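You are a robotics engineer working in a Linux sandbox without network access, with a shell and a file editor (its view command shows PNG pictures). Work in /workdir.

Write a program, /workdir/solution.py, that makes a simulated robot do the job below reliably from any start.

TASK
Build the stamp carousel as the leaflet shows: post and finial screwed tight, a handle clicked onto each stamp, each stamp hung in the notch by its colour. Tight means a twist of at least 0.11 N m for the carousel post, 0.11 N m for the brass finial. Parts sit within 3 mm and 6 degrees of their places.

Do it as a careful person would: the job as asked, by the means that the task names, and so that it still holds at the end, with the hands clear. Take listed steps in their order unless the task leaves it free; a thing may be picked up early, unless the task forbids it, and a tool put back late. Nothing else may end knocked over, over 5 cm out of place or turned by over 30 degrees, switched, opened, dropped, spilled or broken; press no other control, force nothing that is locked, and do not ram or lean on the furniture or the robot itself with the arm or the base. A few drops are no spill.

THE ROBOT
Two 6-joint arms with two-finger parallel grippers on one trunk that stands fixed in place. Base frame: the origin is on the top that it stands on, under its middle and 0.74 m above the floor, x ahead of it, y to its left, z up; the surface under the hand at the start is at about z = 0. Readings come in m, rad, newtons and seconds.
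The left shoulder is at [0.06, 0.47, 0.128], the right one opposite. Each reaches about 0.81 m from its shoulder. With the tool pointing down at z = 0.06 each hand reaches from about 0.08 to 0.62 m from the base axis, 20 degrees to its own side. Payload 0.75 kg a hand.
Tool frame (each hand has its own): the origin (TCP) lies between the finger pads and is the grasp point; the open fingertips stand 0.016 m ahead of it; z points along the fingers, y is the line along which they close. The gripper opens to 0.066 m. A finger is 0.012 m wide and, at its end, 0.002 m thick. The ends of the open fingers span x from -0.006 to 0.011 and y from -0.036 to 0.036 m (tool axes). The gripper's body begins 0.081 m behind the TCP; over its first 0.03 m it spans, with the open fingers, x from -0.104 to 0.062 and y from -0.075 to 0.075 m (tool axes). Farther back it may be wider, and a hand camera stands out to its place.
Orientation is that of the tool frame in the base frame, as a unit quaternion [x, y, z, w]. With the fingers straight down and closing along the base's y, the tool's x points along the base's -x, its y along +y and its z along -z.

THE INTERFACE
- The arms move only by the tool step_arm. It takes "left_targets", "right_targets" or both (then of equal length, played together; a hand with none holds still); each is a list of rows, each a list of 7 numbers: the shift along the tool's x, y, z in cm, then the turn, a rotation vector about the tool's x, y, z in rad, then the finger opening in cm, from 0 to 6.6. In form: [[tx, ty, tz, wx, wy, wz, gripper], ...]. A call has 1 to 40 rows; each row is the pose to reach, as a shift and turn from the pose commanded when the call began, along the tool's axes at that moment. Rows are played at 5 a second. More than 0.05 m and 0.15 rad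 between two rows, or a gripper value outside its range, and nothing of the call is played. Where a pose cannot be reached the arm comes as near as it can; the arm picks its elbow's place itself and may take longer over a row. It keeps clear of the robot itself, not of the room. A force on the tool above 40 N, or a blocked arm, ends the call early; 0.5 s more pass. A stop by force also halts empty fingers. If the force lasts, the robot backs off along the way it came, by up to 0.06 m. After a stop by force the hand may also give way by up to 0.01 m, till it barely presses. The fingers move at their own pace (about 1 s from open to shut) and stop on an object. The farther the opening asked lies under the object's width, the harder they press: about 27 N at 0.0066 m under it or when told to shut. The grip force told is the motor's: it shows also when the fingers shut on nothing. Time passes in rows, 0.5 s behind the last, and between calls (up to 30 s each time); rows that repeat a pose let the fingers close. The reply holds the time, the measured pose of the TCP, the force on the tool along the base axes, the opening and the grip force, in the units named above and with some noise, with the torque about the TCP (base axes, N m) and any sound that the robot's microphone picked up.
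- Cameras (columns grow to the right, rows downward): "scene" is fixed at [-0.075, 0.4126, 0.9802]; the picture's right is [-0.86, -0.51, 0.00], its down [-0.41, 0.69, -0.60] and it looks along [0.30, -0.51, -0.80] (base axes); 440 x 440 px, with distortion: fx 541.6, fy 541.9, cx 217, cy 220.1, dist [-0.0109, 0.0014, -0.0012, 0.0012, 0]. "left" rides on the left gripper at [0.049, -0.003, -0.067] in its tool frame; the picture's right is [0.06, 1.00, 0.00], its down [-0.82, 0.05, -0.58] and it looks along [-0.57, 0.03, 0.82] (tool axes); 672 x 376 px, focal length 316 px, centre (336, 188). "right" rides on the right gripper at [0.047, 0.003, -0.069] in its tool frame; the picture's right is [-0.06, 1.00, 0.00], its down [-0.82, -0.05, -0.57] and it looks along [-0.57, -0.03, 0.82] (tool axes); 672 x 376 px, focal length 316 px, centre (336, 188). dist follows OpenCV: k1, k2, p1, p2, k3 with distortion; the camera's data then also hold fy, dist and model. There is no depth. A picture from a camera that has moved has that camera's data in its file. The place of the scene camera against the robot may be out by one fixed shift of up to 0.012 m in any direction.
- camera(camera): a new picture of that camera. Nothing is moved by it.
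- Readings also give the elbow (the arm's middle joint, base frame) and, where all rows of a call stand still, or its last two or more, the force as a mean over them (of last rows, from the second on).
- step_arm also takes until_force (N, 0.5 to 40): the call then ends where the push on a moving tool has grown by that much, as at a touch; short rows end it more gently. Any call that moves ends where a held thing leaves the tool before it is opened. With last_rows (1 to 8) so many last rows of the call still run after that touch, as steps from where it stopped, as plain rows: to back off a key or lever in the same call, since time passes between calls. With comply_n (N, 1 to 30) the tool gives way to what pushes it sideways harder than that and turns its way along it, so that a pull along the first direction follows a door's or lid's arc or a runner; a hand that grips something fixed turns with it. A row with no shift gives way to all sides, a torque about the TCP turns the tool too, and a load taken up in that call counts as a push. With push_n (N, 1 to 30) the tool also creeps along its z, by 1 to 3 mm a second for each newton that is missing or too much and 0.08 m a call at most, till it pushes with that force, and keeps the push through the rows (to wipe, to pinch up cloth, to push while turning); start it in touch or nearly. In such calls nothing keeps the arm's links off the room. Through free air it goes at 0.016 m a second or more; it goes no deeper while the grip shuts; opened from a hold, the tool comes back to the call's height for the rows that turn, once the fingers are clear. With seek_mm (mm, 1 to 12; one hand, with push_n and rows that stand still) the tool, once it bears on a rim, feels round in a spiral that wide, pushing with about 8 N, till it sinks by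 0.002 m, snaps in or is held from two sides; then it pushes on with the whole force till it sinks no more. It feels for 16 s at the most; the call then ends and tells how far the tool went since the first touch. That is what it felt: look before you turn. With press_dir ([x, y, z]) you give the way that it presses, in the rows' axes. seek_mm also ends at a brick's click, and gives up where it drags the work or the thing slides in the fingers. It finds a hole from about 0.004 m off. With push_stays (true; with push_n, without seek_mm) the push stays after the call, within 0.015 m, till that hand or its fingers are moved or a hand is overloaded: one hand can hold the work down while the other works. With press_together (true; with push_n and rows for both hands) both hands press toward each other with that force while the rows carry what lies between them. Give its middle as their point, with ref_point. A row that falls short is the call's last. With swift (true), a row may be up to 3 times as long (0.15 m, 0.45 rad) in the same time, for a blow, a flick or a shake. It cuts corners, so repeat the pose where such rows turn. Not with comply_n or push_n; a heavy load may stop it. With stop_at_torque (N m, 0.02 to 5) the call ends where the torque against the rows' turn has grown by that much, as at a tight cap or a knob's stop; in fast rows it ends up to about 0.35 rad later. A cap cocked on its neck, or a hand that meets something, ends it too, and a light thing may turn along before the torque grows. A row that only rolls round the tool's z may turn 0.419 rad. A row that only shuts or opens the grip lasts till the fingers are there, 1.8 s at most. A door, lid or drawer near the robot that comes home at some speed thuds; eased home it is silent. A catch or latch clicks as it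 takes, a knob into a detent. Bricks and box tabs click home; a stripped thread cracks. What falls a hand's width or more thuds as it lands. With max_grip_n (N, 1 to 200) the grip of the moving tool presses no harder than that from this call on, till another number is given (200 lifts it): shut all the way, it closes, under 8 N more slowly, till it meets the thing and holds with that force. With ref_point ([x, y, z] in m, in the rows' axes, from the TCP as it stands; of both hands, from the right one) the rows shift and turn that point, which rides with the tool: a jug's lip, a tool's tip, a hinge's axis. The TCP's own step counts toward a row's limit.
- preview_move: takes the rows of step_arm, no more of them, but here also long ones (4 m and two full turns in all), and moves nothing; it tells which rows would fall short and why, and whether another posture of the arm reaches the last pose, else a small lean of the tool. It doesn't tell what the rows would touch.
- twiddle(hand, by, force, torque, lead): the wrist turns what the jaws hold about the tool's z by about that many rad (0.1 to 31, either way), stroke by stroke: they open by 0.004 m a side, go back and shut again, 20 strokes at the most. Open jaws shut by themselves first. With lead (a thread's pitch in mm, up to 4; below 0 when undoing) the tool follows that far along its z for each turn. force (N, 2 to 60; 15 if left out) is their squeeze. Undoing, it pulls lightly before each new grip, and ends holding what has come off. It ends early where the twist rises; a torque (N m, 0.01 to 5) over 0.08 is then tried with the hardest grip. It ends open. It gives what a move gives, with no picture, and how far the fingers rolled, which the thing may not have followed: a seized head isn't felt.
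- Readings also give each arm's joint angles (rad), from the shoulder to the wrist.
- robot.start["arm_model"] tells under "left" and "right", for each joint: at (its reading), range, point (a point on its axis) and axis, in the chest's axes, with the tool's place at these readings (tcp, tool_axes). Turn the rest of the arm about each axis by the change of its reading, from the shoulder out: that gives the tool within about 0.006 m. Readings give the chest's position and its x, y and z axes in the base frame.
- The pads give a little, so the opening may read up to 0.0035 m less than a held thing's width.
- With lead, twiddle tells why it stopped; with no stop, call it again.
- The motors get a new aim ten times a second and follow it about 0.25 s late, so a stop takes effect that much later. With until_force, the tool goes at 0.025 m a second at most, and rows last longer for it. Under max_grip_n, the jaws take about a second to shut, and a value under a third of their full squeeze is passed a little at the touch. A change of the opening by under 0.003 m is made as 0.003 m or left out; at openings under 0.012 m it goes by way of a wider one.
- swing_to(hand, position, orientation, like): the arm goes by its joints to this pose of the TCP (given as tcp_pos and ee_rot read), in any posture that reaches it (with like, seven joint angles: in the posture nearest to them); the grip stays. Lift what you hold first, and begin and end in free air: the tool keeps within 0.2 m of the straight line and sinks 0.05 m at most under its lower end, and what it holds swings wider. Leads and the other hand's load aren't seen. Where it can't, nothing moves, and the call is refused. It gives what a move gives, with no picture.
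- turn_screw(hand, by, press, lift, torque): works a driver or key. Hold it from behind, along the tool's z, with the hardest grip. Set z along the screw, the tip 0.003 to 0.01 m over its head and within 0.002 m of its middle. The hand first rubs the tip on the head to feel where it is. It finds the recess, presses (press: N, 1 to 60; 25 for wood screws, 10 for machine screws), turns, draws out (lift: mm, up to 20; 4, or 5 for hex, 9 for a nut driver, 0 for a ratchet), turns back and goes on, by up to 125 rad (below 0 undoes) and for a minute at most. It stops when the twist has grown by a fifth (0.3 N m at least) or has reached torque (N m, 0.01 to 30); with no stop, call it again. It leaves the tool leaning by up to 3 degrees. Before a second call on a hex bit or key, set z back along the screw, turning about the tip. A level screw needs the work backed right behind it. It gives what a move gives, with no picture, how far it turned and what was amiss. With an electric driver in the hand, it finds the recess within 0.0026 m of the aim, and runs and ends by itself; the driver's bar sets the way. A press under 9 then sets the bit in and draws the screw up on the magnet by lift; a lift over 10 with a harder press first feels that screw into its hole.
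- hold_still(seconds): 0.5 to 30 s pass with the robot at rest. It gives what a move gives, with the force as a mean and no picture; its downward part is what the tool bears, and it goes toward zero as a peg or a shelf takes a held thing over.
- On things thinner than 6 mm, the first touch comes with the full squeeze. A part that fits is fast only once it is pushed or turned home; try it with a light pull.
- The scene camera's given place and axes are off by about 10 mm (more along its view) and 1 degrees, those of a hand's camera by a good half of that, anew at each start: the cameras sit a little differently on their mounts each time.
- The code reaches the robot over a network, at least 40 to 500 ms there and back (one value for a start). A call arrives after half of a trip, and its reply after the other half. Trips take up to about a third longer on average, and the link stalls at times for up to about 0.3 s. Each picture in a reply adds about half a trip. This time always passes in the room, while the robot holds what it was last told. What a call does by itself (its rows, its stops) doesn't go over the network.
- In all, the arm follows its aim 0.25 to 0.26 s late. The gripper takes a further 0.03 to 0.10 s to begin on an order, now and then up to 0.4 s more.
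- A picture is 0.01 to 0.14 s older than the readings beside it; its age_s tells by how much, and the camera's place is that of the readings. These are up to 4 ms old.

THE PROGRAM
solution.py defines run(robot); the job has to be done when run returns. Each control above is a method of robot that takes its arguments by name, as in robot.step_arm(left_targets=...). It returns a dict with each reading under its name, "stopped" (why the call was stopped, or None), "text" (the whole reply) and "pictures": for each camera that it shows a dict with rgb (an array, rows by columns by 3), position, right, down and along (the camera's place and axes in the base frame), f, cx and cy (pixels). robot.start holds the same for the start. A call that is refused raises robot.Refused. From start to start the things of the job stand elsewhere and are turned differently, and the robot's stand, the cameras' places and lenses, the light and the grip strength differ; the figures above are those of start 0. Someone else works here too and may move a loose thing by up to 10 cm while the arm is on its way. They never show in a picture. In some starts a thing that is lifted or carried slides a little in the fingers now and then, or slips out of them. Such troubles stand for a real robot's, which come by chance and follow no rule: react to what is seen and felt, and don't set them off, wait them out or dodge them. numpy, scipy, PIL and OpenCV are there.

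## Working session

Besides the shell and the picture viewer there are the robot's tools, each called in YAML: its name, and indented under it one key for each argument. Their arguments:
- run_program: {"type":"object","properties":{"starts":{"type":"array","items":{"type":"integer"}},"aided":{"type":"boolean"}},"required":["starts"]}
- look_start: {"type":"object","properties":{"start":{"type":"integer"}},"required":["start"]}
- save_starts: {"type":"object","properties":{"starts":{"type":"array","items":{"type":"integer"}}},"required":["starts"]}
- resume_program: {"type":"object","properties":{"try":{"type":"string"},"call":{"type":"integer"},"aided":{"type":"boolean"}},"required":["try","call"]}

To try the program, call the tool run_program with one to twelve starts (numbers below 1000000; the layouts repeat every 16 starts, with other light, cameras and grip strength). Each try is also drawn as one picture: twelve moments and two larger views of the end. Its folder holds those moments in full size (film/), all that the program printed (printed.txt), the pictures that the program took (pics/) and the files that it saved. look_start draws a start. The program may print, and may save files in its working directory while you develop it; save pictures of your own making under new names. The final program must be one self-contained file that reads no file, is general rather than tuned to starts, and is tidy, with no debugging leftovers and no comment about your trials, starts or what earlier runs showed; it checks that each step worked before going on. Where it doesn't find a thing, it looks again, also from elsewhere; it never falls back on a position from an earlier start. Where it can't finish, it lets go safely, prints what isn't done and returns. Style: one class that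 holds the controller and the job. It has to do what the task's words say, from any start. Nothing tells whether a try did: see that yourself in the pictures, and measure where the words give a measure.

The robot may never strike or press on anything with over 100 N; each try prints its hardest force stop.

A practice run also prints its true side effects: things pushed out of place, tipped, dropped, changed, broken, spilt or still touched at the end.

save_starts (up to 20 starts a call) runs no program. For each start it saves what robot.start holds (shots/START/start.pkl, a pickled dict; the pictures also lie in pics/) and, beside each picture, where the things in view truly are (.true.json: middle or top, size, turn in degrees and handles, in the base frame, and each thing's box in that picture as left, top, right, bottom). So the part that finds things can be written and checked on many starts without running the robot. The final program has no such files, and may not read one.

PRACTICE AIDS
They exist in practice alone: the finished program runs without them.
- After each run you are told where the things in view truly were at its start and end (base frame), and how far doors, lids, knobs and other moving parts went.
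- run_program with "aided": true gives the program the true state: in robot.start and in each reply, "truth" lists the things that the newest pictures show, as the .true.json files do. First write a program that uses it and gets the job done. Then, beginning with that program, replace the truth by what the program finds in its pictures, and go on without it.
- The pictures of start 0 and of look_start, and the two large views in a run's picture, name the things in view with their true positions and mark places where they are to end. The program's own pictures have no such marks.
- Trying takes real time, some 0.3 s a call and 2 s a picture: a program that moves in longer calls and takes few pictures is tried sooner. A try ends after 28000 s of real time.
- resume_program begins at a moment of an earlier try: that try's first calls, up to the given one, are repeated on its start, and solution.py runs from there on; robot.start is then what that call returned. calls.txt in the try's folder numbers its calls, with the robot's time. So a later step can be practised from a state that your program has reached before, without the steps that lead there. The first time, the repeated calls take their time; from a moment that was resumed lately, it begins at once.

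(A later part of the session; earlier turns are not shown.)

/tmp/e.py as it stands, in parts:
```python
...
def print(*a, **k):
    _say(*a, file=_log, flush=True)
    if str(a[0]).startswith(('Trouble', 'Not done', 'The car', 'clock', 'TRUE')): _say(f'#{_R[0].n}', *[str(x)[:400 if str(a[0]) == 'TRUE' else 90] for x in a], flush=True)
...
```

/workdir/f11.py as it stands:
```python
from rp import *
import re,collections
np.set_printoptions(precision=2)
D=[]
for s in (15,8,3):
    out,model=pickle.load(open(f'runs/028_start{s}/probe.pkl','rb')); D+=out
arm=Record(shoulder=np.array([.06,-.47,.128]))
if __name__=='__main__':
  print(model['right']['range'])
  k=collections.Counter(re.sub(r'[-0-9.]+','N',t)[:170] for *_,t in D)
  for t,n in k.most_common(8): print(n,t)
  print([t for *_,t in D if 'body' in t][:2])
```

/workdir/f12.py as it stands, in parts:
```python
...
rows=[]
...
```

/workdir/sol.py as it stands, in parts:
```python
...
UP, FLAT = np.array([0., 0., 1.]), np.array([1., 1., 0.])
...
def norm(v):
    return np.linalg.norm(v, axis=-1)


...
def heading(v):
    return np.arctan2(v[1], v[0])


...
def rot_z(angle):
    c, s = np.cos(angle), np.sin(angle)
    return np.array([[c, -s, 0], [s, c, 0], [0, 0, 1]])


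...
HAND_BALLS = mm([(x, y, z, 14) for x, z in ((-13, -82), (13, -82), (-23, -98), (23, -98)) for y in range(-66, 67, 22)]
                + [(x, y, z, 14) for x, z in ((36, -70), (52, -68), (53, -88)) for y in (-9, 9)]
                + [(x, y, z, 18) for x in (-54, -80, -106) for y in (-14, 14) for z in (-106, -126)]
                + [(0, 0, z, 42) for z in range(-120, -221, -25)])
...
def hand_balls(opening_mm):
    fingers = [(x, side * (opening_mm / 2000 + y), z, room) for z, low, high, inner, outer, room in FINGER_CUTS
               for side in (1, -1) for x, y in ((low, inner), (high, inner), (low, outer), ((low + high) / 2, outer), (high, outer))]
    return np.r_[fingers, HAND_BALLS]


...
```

View /workdir/v/m.png

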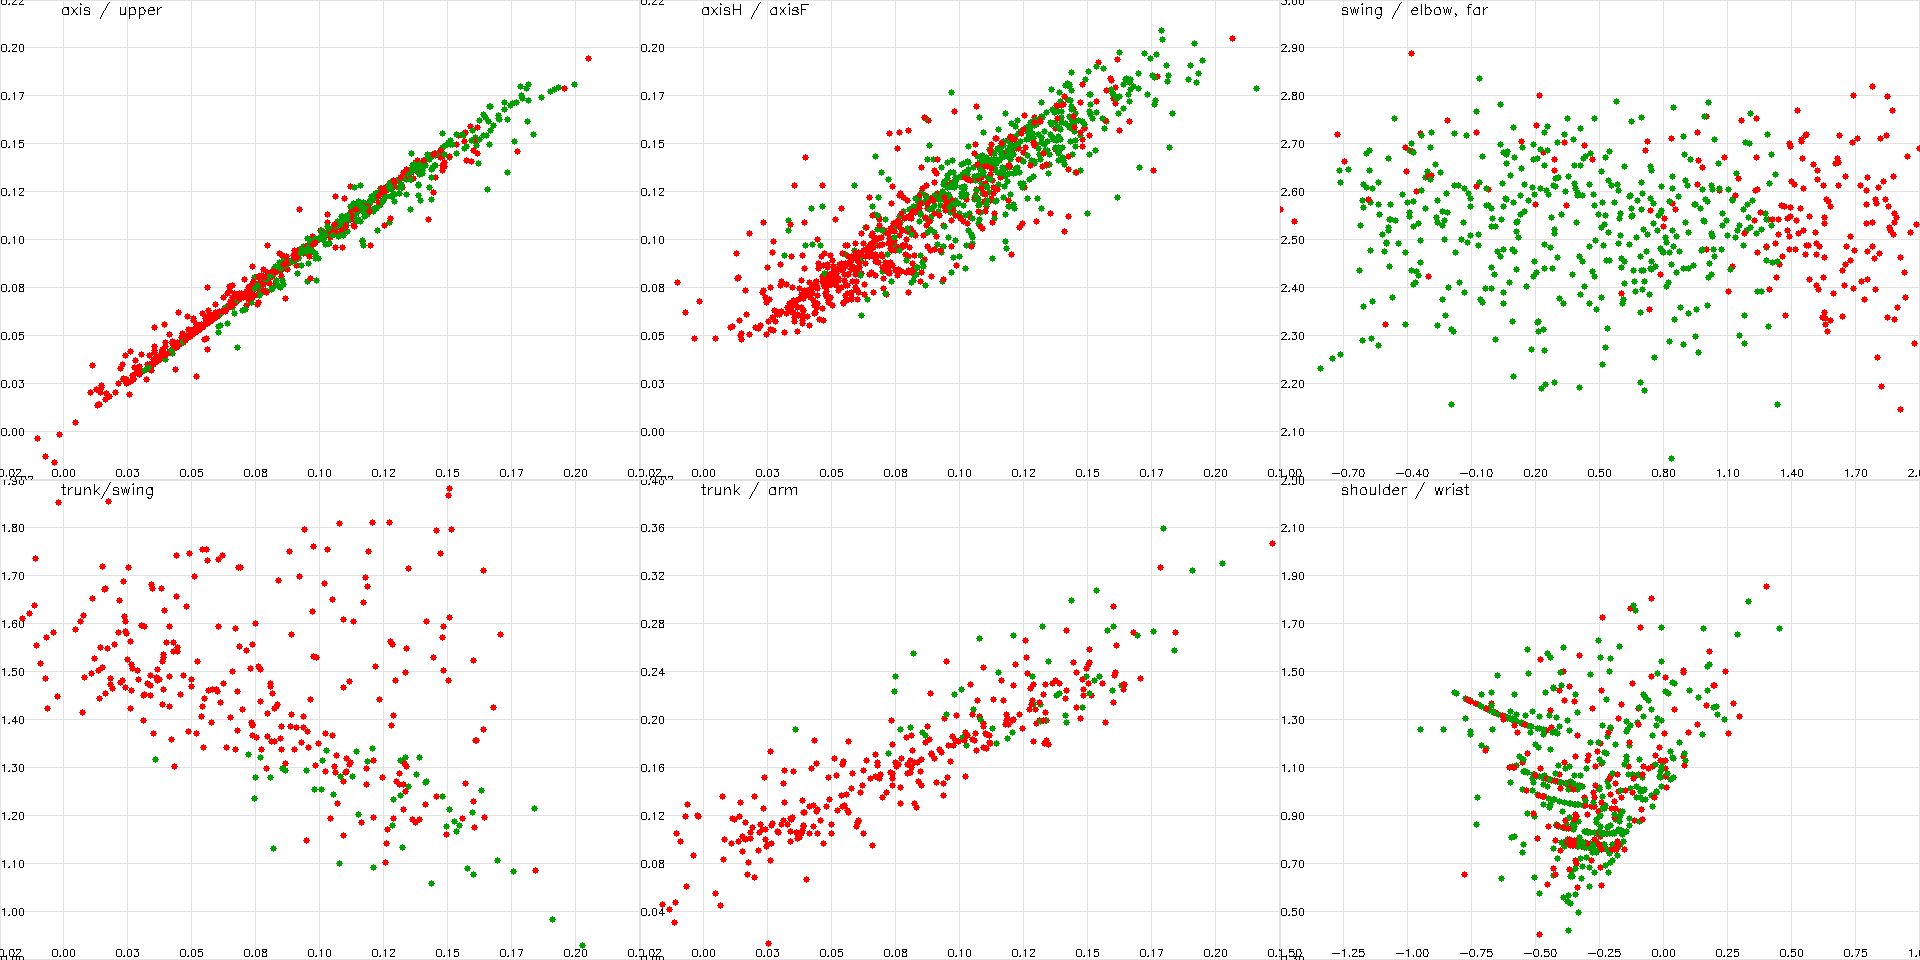

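```bash
cd /workdir && export OMP_NUM_THREADS=1 OPENBLAS_NUM_THREADS=1 && cat > f14.py <<'E'
from f13 import *
S=[d for d in rows if d['bad'] and d['axis']>.095 and d['q'][0]<1.25 and d['q'][2]<2.58]
print(len(S), len([d for d in rows if d['axis']>.095 and d['q'][0]<1.25 and d['q'][2]<2.58]))
for d in S[:40]: print(d['q'],'az %.2f rad %.3f z %.3f axis %.3f trunk %.3f low %.3f'%(heading(d['p']-arm.shoulder),d['rad'],d['tz'],d['axis'],d['trunk'],d['low']),d['t'][-150:].replace('\n',' '))
E
python3 f14.py
```

```text
42 324
[ 0.86 -0.11  2.56 -0.32  1.07 -0.47] az 0.50 rad 0.156 z 0.006 axis 0.112 trunk 0.290 low 0.006 y 0.011 m and 0.0 rad; no clear posture reaches the last pose from here; it does with the tool turned by [-0.262, 0.017, 0.0] rad about the base axes)
[0.35 0.25 2.57 0.8  1.24 0.26] az 1.19 rad 0.185 z 0.008 axis 0.103 trunk 0.303 low -0.039  0.018 m and 0.0 rad; no clear posture reaches the last pose from here; it does with the tool turned by [-0.122, 0.07, 0.227] rad about the base axes)
[-1.   -0.08  2.56  0.34  1.1   0.43] az -0.60 rad 0.150 z 0.006 axis 0.110 trunk 0.558 low 0.006  0.018 m and 0.0 rad; no clear posture reaches the last pose from here; it does with the tool turned by [0.017, 0.227, 0.122] rad about the base axes)
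[ 0.8  -0.05  2.53 -0.55  1.48 -0.41] az 0.03 rad 0.149 z 0.065 axis 0.097 trunk 0.321 low 0.035 0.008 m and 0.0 rad; no clear posture reaches the last pose from here; it does with the tool turned by [0.017, 0.157, -0.209] rad about the base axes)
[1.17 0.44 1.81 0.41 1.32 0.63] az 1.39 rad 0.347 z 0.002 axis 0.303 trunk 0.126 low 0.002 would fall short: row 6, 7 (row 6: the arm would meet the other arm; short by 0.086 m and 0.105 rad; another posture of the arm reaches the last pose)
[1.19 0.62 1.45 0.52 0.96 1.68] az 1.35 rad 0.530 z 0.002 axis 0.423 trunk 0.135 low 0.002 ould fall short: row 7, 8, 9 (row 7: the arm would meet the other arm; short by 0.09 m and 0.14 rad; another posture of the arm reaches the last pose)
[ 1.2   0.39  1.63  0.5   0.83 -1.12] az 1.34 rad 0.515 z 0.061 axis 0.402 trunk 0.120 low 0.058 fall short: row 5, 6, 7, 8 (row 5: the arm would meet the other arm; short by 0.015 m and 0.052 rad; another posture of the arm reaches the last pose)
[0.81 0.1  2.54 0.47 1.25 0.3 ] az 1.45 rad 0.140 z 0.009 axis 0.103 trunk 0.265 low -0.003 .021 m and 0.0 rad; no clear posture reaches the last pose from here; it does with the tool turned by [-0.175, -0.035, 0.192] rad about the base axes)
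[ 1.14  0.33  1.73  0.18  1.19 -2.19] az 1.22 rad 0.399 z 0.039 axis 0.328 trunk 0.125 low 0.038  fall short: row 9, 10, 11 (row 9: the arm would meet the other arm; short by 0.035 m and 0.227 rad; another posture of the arm reaches the last pose)
[ 0.6  -0.16  2.39  0.22  1.36 -2.75] az 0.86 rad 0.166 z 0.061 axis 0.141 trunk 0.317 low 0.058 hort: row 10, 11 (row 10: joint 6 at its end (1 is at the shoulder); short by 0.004 m and 0.646 rad; another posture of the arm reaches the last pose)
[0.88 0.42 1.5  0.73 1.48 1.16] az 1.18 rad 0.446 z 0.118 axis 0.371 trunk 0.218 low 0.116 would fall short: row 5, 6 (row 5: the arm would meet the other arm; short by 0.005 m and 0.017 rad; another posture of the arm reaches the last pose)
[1.1  0.99 1.   0.87 1.71 0.96] az 1.41 rad 0.501 z 0.008 axis 0.440 trunk 0.125 low -0.037 fall short: row 6, 7, 8, 9 (row 6: the arm would meet the other arm; short by 0.062 m and 0.105 rad; another posture of the arm reaches the last pose)
[ 1.23  0.47  1.64 -0.1   1.05  1.75] az 1.19 rad 0.445 z 0.000 axis 0.364 trunk 0.158 low -0.001 ld fall short: row 5, 6, 7 (row 5: the arm would meet the other arm; short by 0.043 m and 0.035 rad; another posture of the arm reaches the last pose)
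[ 0.84 -0.03  2.58  0.41  1.15  0.39] az 1.36 rad 0.143 z 0.007 axis 0.102 trunk 0.266 low 0.007 0.02 m and 0.0 rad; no clear posture reaches the last pose from here; it does with the tool turned by [-0.209, -0.035, 0.157] rad about the base axes)
[ 1.19  0.5   1.48  0.58  0.82 -1.15] az 1.34 rad 0.560 z 0.062 axis 0.440 trunk 0.128 low 0.058 fall short: row 6, 7, 8, 9 (row 6: the arm would meet the other arm; short by 0.035 m and 0.105 rad; another posture of the arm reaches the last pose)
[ 1.19  0.57  1.44  0.    1.13 -2.51] az 1.19 rad 0.483 z 0.004 axis 0.375 trunk 0.138 low 0.004 t: row 10, 11, 12 (row 10: joint 6 at its end (1 is at the shoulder); short by 0.01 m and 0.942 rad; another posture of the arm reaches the last pose)
[ 1.13  0.01  2.44  0.33  1.06 -2.64] az 1.42 rad 0.193 z 0.002 axis 0.147 trunk 0.208 low -0.001 : row 10, 11, 12 (row 10: joint 6 at its end (1 is at the shoulder); short by 0.008 m and 1.117 rad; another posture of the arm reaches the last pose)
[ 0.73 -0.39  2.35  0.27  1.5  -2.49] az 1.06 rad 0.163 z 0.115 axis 0.135 trunk 0.290 low 0.113 hort: row 10, 11 (row 10: joint 6 at its end (1 is at the shoulder); short by 0.006 m and 0.942 rad; another posture of the arm reaches the last pose)
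[-1.22 -0.13  2.45  0.52  1.76  0.43] az -0.43 rad 0.135 z 0.122 axis 0.109 trunk 0.534 low 0.072  0.064 m and 0.0 rad; no clear posture reaches the last pose from here; it does with the tool turned by [0.035, 0.122, 0.227] rad about the base axes)
[ 1.11 -0.21  2.39  0.26  1.26 -2.55] az 1.36 rad 0.189 z 0.060 axis 0.146 trunk 0.219 low 0.058 : row 10, 11, 12 (row 10: joint 6 at its end (1 is at the shoulder); short by 0.007 m and 1.117 rad; another posture of the arm reaches the last pose)
[ 1.23  0.34  1.83  0.05  0.99 -2.08] az 1.25 rad 0.400 z 0.004 axis 0.319 trunk 0.107 low 0.004 hort: row 10, 11 (row 10: joint 6 at its end (1 is at the shoulder); short by 0.011 m and 1.152 rad; another posture of the arm reaches the last pose)
[ 1.16  0.73  1.14  0.11  1.44 -2.57] az 1.20 rad 0.497 z 0.014 axis 0.409 trunk 0.148 low 0.013 ow 10, 11, 12, 13 (row 10: joint 6 at its end (1 is at the shoulder); short by 0.01 m and 0.942 rad; another posture of the arm reaches the last pose)
[-0.5   0.18  2.32  0.12  1.58  0.08] az -0.33 rad 0.121 z 0.046 axis 0.112 trunk 0.522 low 0.012  0.02 m and 0.0 rad; no clear posture reaches the last pose from here; it does with the tool turned by [-0.244, 0.175, 0.419] rad about the base axes)
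[-0.93 -0.22  2.54  0.34  1.25 -2.62] az -0.50 rad 0.149 z 0.041 axis 0.104 trunk 0.516 low 0.038  0.022 m and 0.0 rad; no clear posture reaches the last pose from here; it does with the tool turned by [0.017, 0.454, 0.262] rad about the base axes)
[-1.2  -0.41  2.57  0.81  1.42 -2.23] az -0.37 rad 0.202 z 0.120 axis 0.104 trunk 0.537 low 0.114  0.031 m and 0.0 rad; no clear posture reaches the last pose from here; it does with the tool turned by [-0.209, 0.07, -0.14] rad about the base axes)
[ 1.24 -0.24  2.47  0.1   1.11 -2.77] az 1.34 rad 0.182 z 0.039 axis 0.106 trunk 0.215 low 0.038 w 10, 11, 12, 13 (row 10: joint 6 at its end (1 is at the shoulder); short by 0.005 m and 1.117 rad; another posture of the arm reaches the last pose)
[ 1.22  0.67  1.28  0.26  1.07 -1.16] az 1.30 rad 0.542 z 0.005 axis 0.444 trunk 0.140 low 0.003 fall short: row 5, 6, 7, 8 (row 5: the arm would meet the other arm; short by 0.062 m and 0.297 rad; another posture of the arm reaches the last pose)
[ 1.18  0.38  1.57  0.    1.19 -0.06] az 1.17 rad 0.445 z 0.059 axis 0.379 trunk 0.158 low 0.059 .084 m and 0.314 rad; no clear posture reaches the last pose from here; it does with the tool turned by [-0.087, -0.244, 0.0] rad about the base axes)
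[ 1.15  0.91  1.19  0.75  1.83 -2.41] az 1.45 rad 0.431 z 0.008 axis 0.398 trunk 0.095 low -0.011 t: row 7, 8, 9, 10, 11, 12 (row 7: the arm would meet the other arm; short by 0.037 m and 0.314 rad; another posture of the arm reaches the last pose)
[ 1.21  0.5   1.58  0.    1.06 -2.49] az 1.21 rad 0.459 z -0.000 axis 0.352 trunk 0.132 low -0.000 t: row 7, 8, 9, 10, 11, 12 (row 7: the arm would meet the other arm; short by 0.018 m and 0.175 rad; another posture of the arm reaches the last pose)
[ 1.2   0.5   1.43 -0.    1.21  2.1 ] az 1.20 rad 0.477 z 0.039 axis 0.396 trunk 0.162 low 0.039 y 0.03 m and 0.07 rad; no clear posture reaches the last pose from here; it does with the tool turned by [0.262, -0.035, 0.0] rad about the base axes)
[ 1.19  0.52  1.54  0.    1.08 -2.79] az 1.19 rad 0.466 z -0.000 axis 0.344 trunk 0.154 low -0.000 : row 8, 9, 10, 11, 12, 13 (row 8: the arm would meet the other arm; short by 0.024 m and 0.244 rad; another posture of the arm reaches the last pose)
[ 0.79 -0.58  2.43 -0.01  1.28 -2.48] az 0.77 rad 0.178 z 0.114 axis 0.127 trunk 0.309 low 0.114 hort: row 10, 11 (row 10: joint 6 at its end (1 is at the shoulder); short by 0.003 m and 0.716 rad; another posture of the arm reaches the last pose)
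[1.24 0.65 1.18 0.13 1.45 0.71] az 1.29 rad 0.490 z 0.039 axis 0.431 trunk 0.144 low 0.039 fall short: row 4, 5, 6, 7 (row 4: the arm would meet the other arm; short by 0.078 m and 0.105 rad; another posture of the arm reaches the last pose)
[1.19 0.44 1.64 0.61 1.03 1.47] az 1.39 rad 0.479 z 0.041 axis 0.374 trunk 0.116 low 0.041 ld fall short: row 4, 5, 6 (row 4: the arm would meet the other arm; short by 0.086 m and 0.175 rad; another posture of the arm reaches the last pose)
[ 1.19  0.37  1.8   0.    0.97 -1.46] az 1.19 rad 0.412 z -0.000 axis 0.330 trunk 0.104 low -0.000 fall short: row 6, 7, 8, 9 (row 6: the arm would meet the other arm; short by 0.026 m and 0.192 rad; another posture of the arm reaches the last pose)
[ 1.18 -0.7   2.51 -0.21  1.17 -2.18] az 0.96 rad 0.184 z 0.115 axis 0.108 trunk 0.276 low 0.115 short: row 10, 11 (row 10: joint 6 at its end (1 is at the shoulder); short by 0.003 m and 0.82 rad; another posture of the arm reaches the last pose)
[ 1.   -0.67  2.48  0.05  1.37 -2.18] az 1.07 rad 0.145 z 0.114 axis 0.106 trunk 0.284 low 0.114 hort: row 10, 11 (row 10: joint 6 at its end (1 is at the shoulder); short by 0.004 m and 1.065 rad; another posture of the arm reaches the last pose)
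[ 1.19  0.44  1.54  0.    1.16 -2.42] az 1.19 rad 0.456 z 0.039 axis 0.356 trunk 0.136 low 0.039 y 0.02 m and 0.192 rad; no clear posture reaches the last pose from here; it does with the tool turned by [0.227, 0.122, 0.0] rad about the base axes)
[ 1.23 -0.18  2.54  0.    0.78 -2.41] az 1.23 rad 0.217 z 0.004 axis 0.125 trunk 0.217 low 0.004 : row 10, 11, 12 (row 10: joint 6 at its end (1 is at the shoulder); short by 0.006 m and 1.047 rad; another posture of the arm reaches the last pose)
```

```bash
cd /workdir && export OMP_NUM_THREADS=1 OPENBLAS_NUM_THREADS=1 && cat > f15.py <<'E'
from f13 import *
import f12
rows[:]=[d for d in rows if not d['bad'] or "robot's body" in d['t']]
S=[d for d in rows if d['q'][0]<1.28 and d['rad']<.3]
print(len(S),sum(d['bad'] for d in S))
# hand points in the frame that turns with the swing, and in the fixed frame
from scipy.optimize import minimize, differential_evolution
nf=len(hand_balls(32))-len(HAND_BALLS)
y=np.array([d['bad'] for d in S])
P=np.array([d['P'] for d in S])-arm.shoulder*FLAT; r=S[0]['r']
Pr=np.array([p@rot_z(d['q'][0]) for p,d in zip(P,S)])
def acc(g): return np.mean((g<0)==y)
def soft(g): return np.mean(1/(1+np.exp(np.clip(np.where(y,-g,g)/.003,-50,50))))
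def cyl(P,R,H,cx=0): 
    out,over=np.hypot(P[...,0]-cx,P[...,1])-R,P[...,2]-H
    return (np.where((out>0)&(over>0),np.hypot(out,over),np.maximum(out,over))-r)
def box(P,hx,hy,H,cx=0):
    e=np.stack([abs(P[...,0]-cx)-hx,abs(P[...,1])-hy,P[...,2]-H],-1); return norm(np.maximum(e,0))+np.minimum(e.max(-1),0)-r
models={'2cyl':(lambda x:np.minimum(cyl(P,x[0],x[1]),cyl(P,x[2],x[3])).min(1)-x[4],[(.05,.18),(-.03,.1),(.02,.12),(.1,.3),(0,.06)]),
 'box+cyl':(lambda x:np.minimum(box(P,x[0],x[1],x[2],x[6]),cyl(P,x[3],x[4])).min(1)-x[5],[(.05,.18),(.05,.18),(-.03,.1),(.02,.12),(.1,.3),(0,.06),(-.05,.05)]),
 'rbox+cyl':(lambda x:np.minimum(box(Pr,x[0],x[1],x[2],x[6]),cyl(P,x[3],x[4])).min(1)-x[5],[(.03,.18),(.03,.18),(-.03,.3),(.02,.16),(-.03,.2),(0,.06),(-.05,.05)]),
}
for k,(f,b) in models.items():
    o=differential_evolution(lambda x:soft(f(x)),b,maxiter=25,popsize=8,seed=1,polish=False); print(k,o.x*1e3,acc(f(o.x)),flush=True)
E
time python3 f15.py
```

```text
738 274
2cyl [107.58  56.9   25.68 129.6   13.69] 0.9349593495934959
box+cyl [109.27  66.47  46.82  34.71 126.85  29.83 -26.41] 0.9092140921409214
rbox+cyl [ 95.3  146.82  57.85  33.75  98.41  11.8   10.29] 0.926829268292683
real	0m37.854s
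user	0m34.055s
sys	0m3.696s
```

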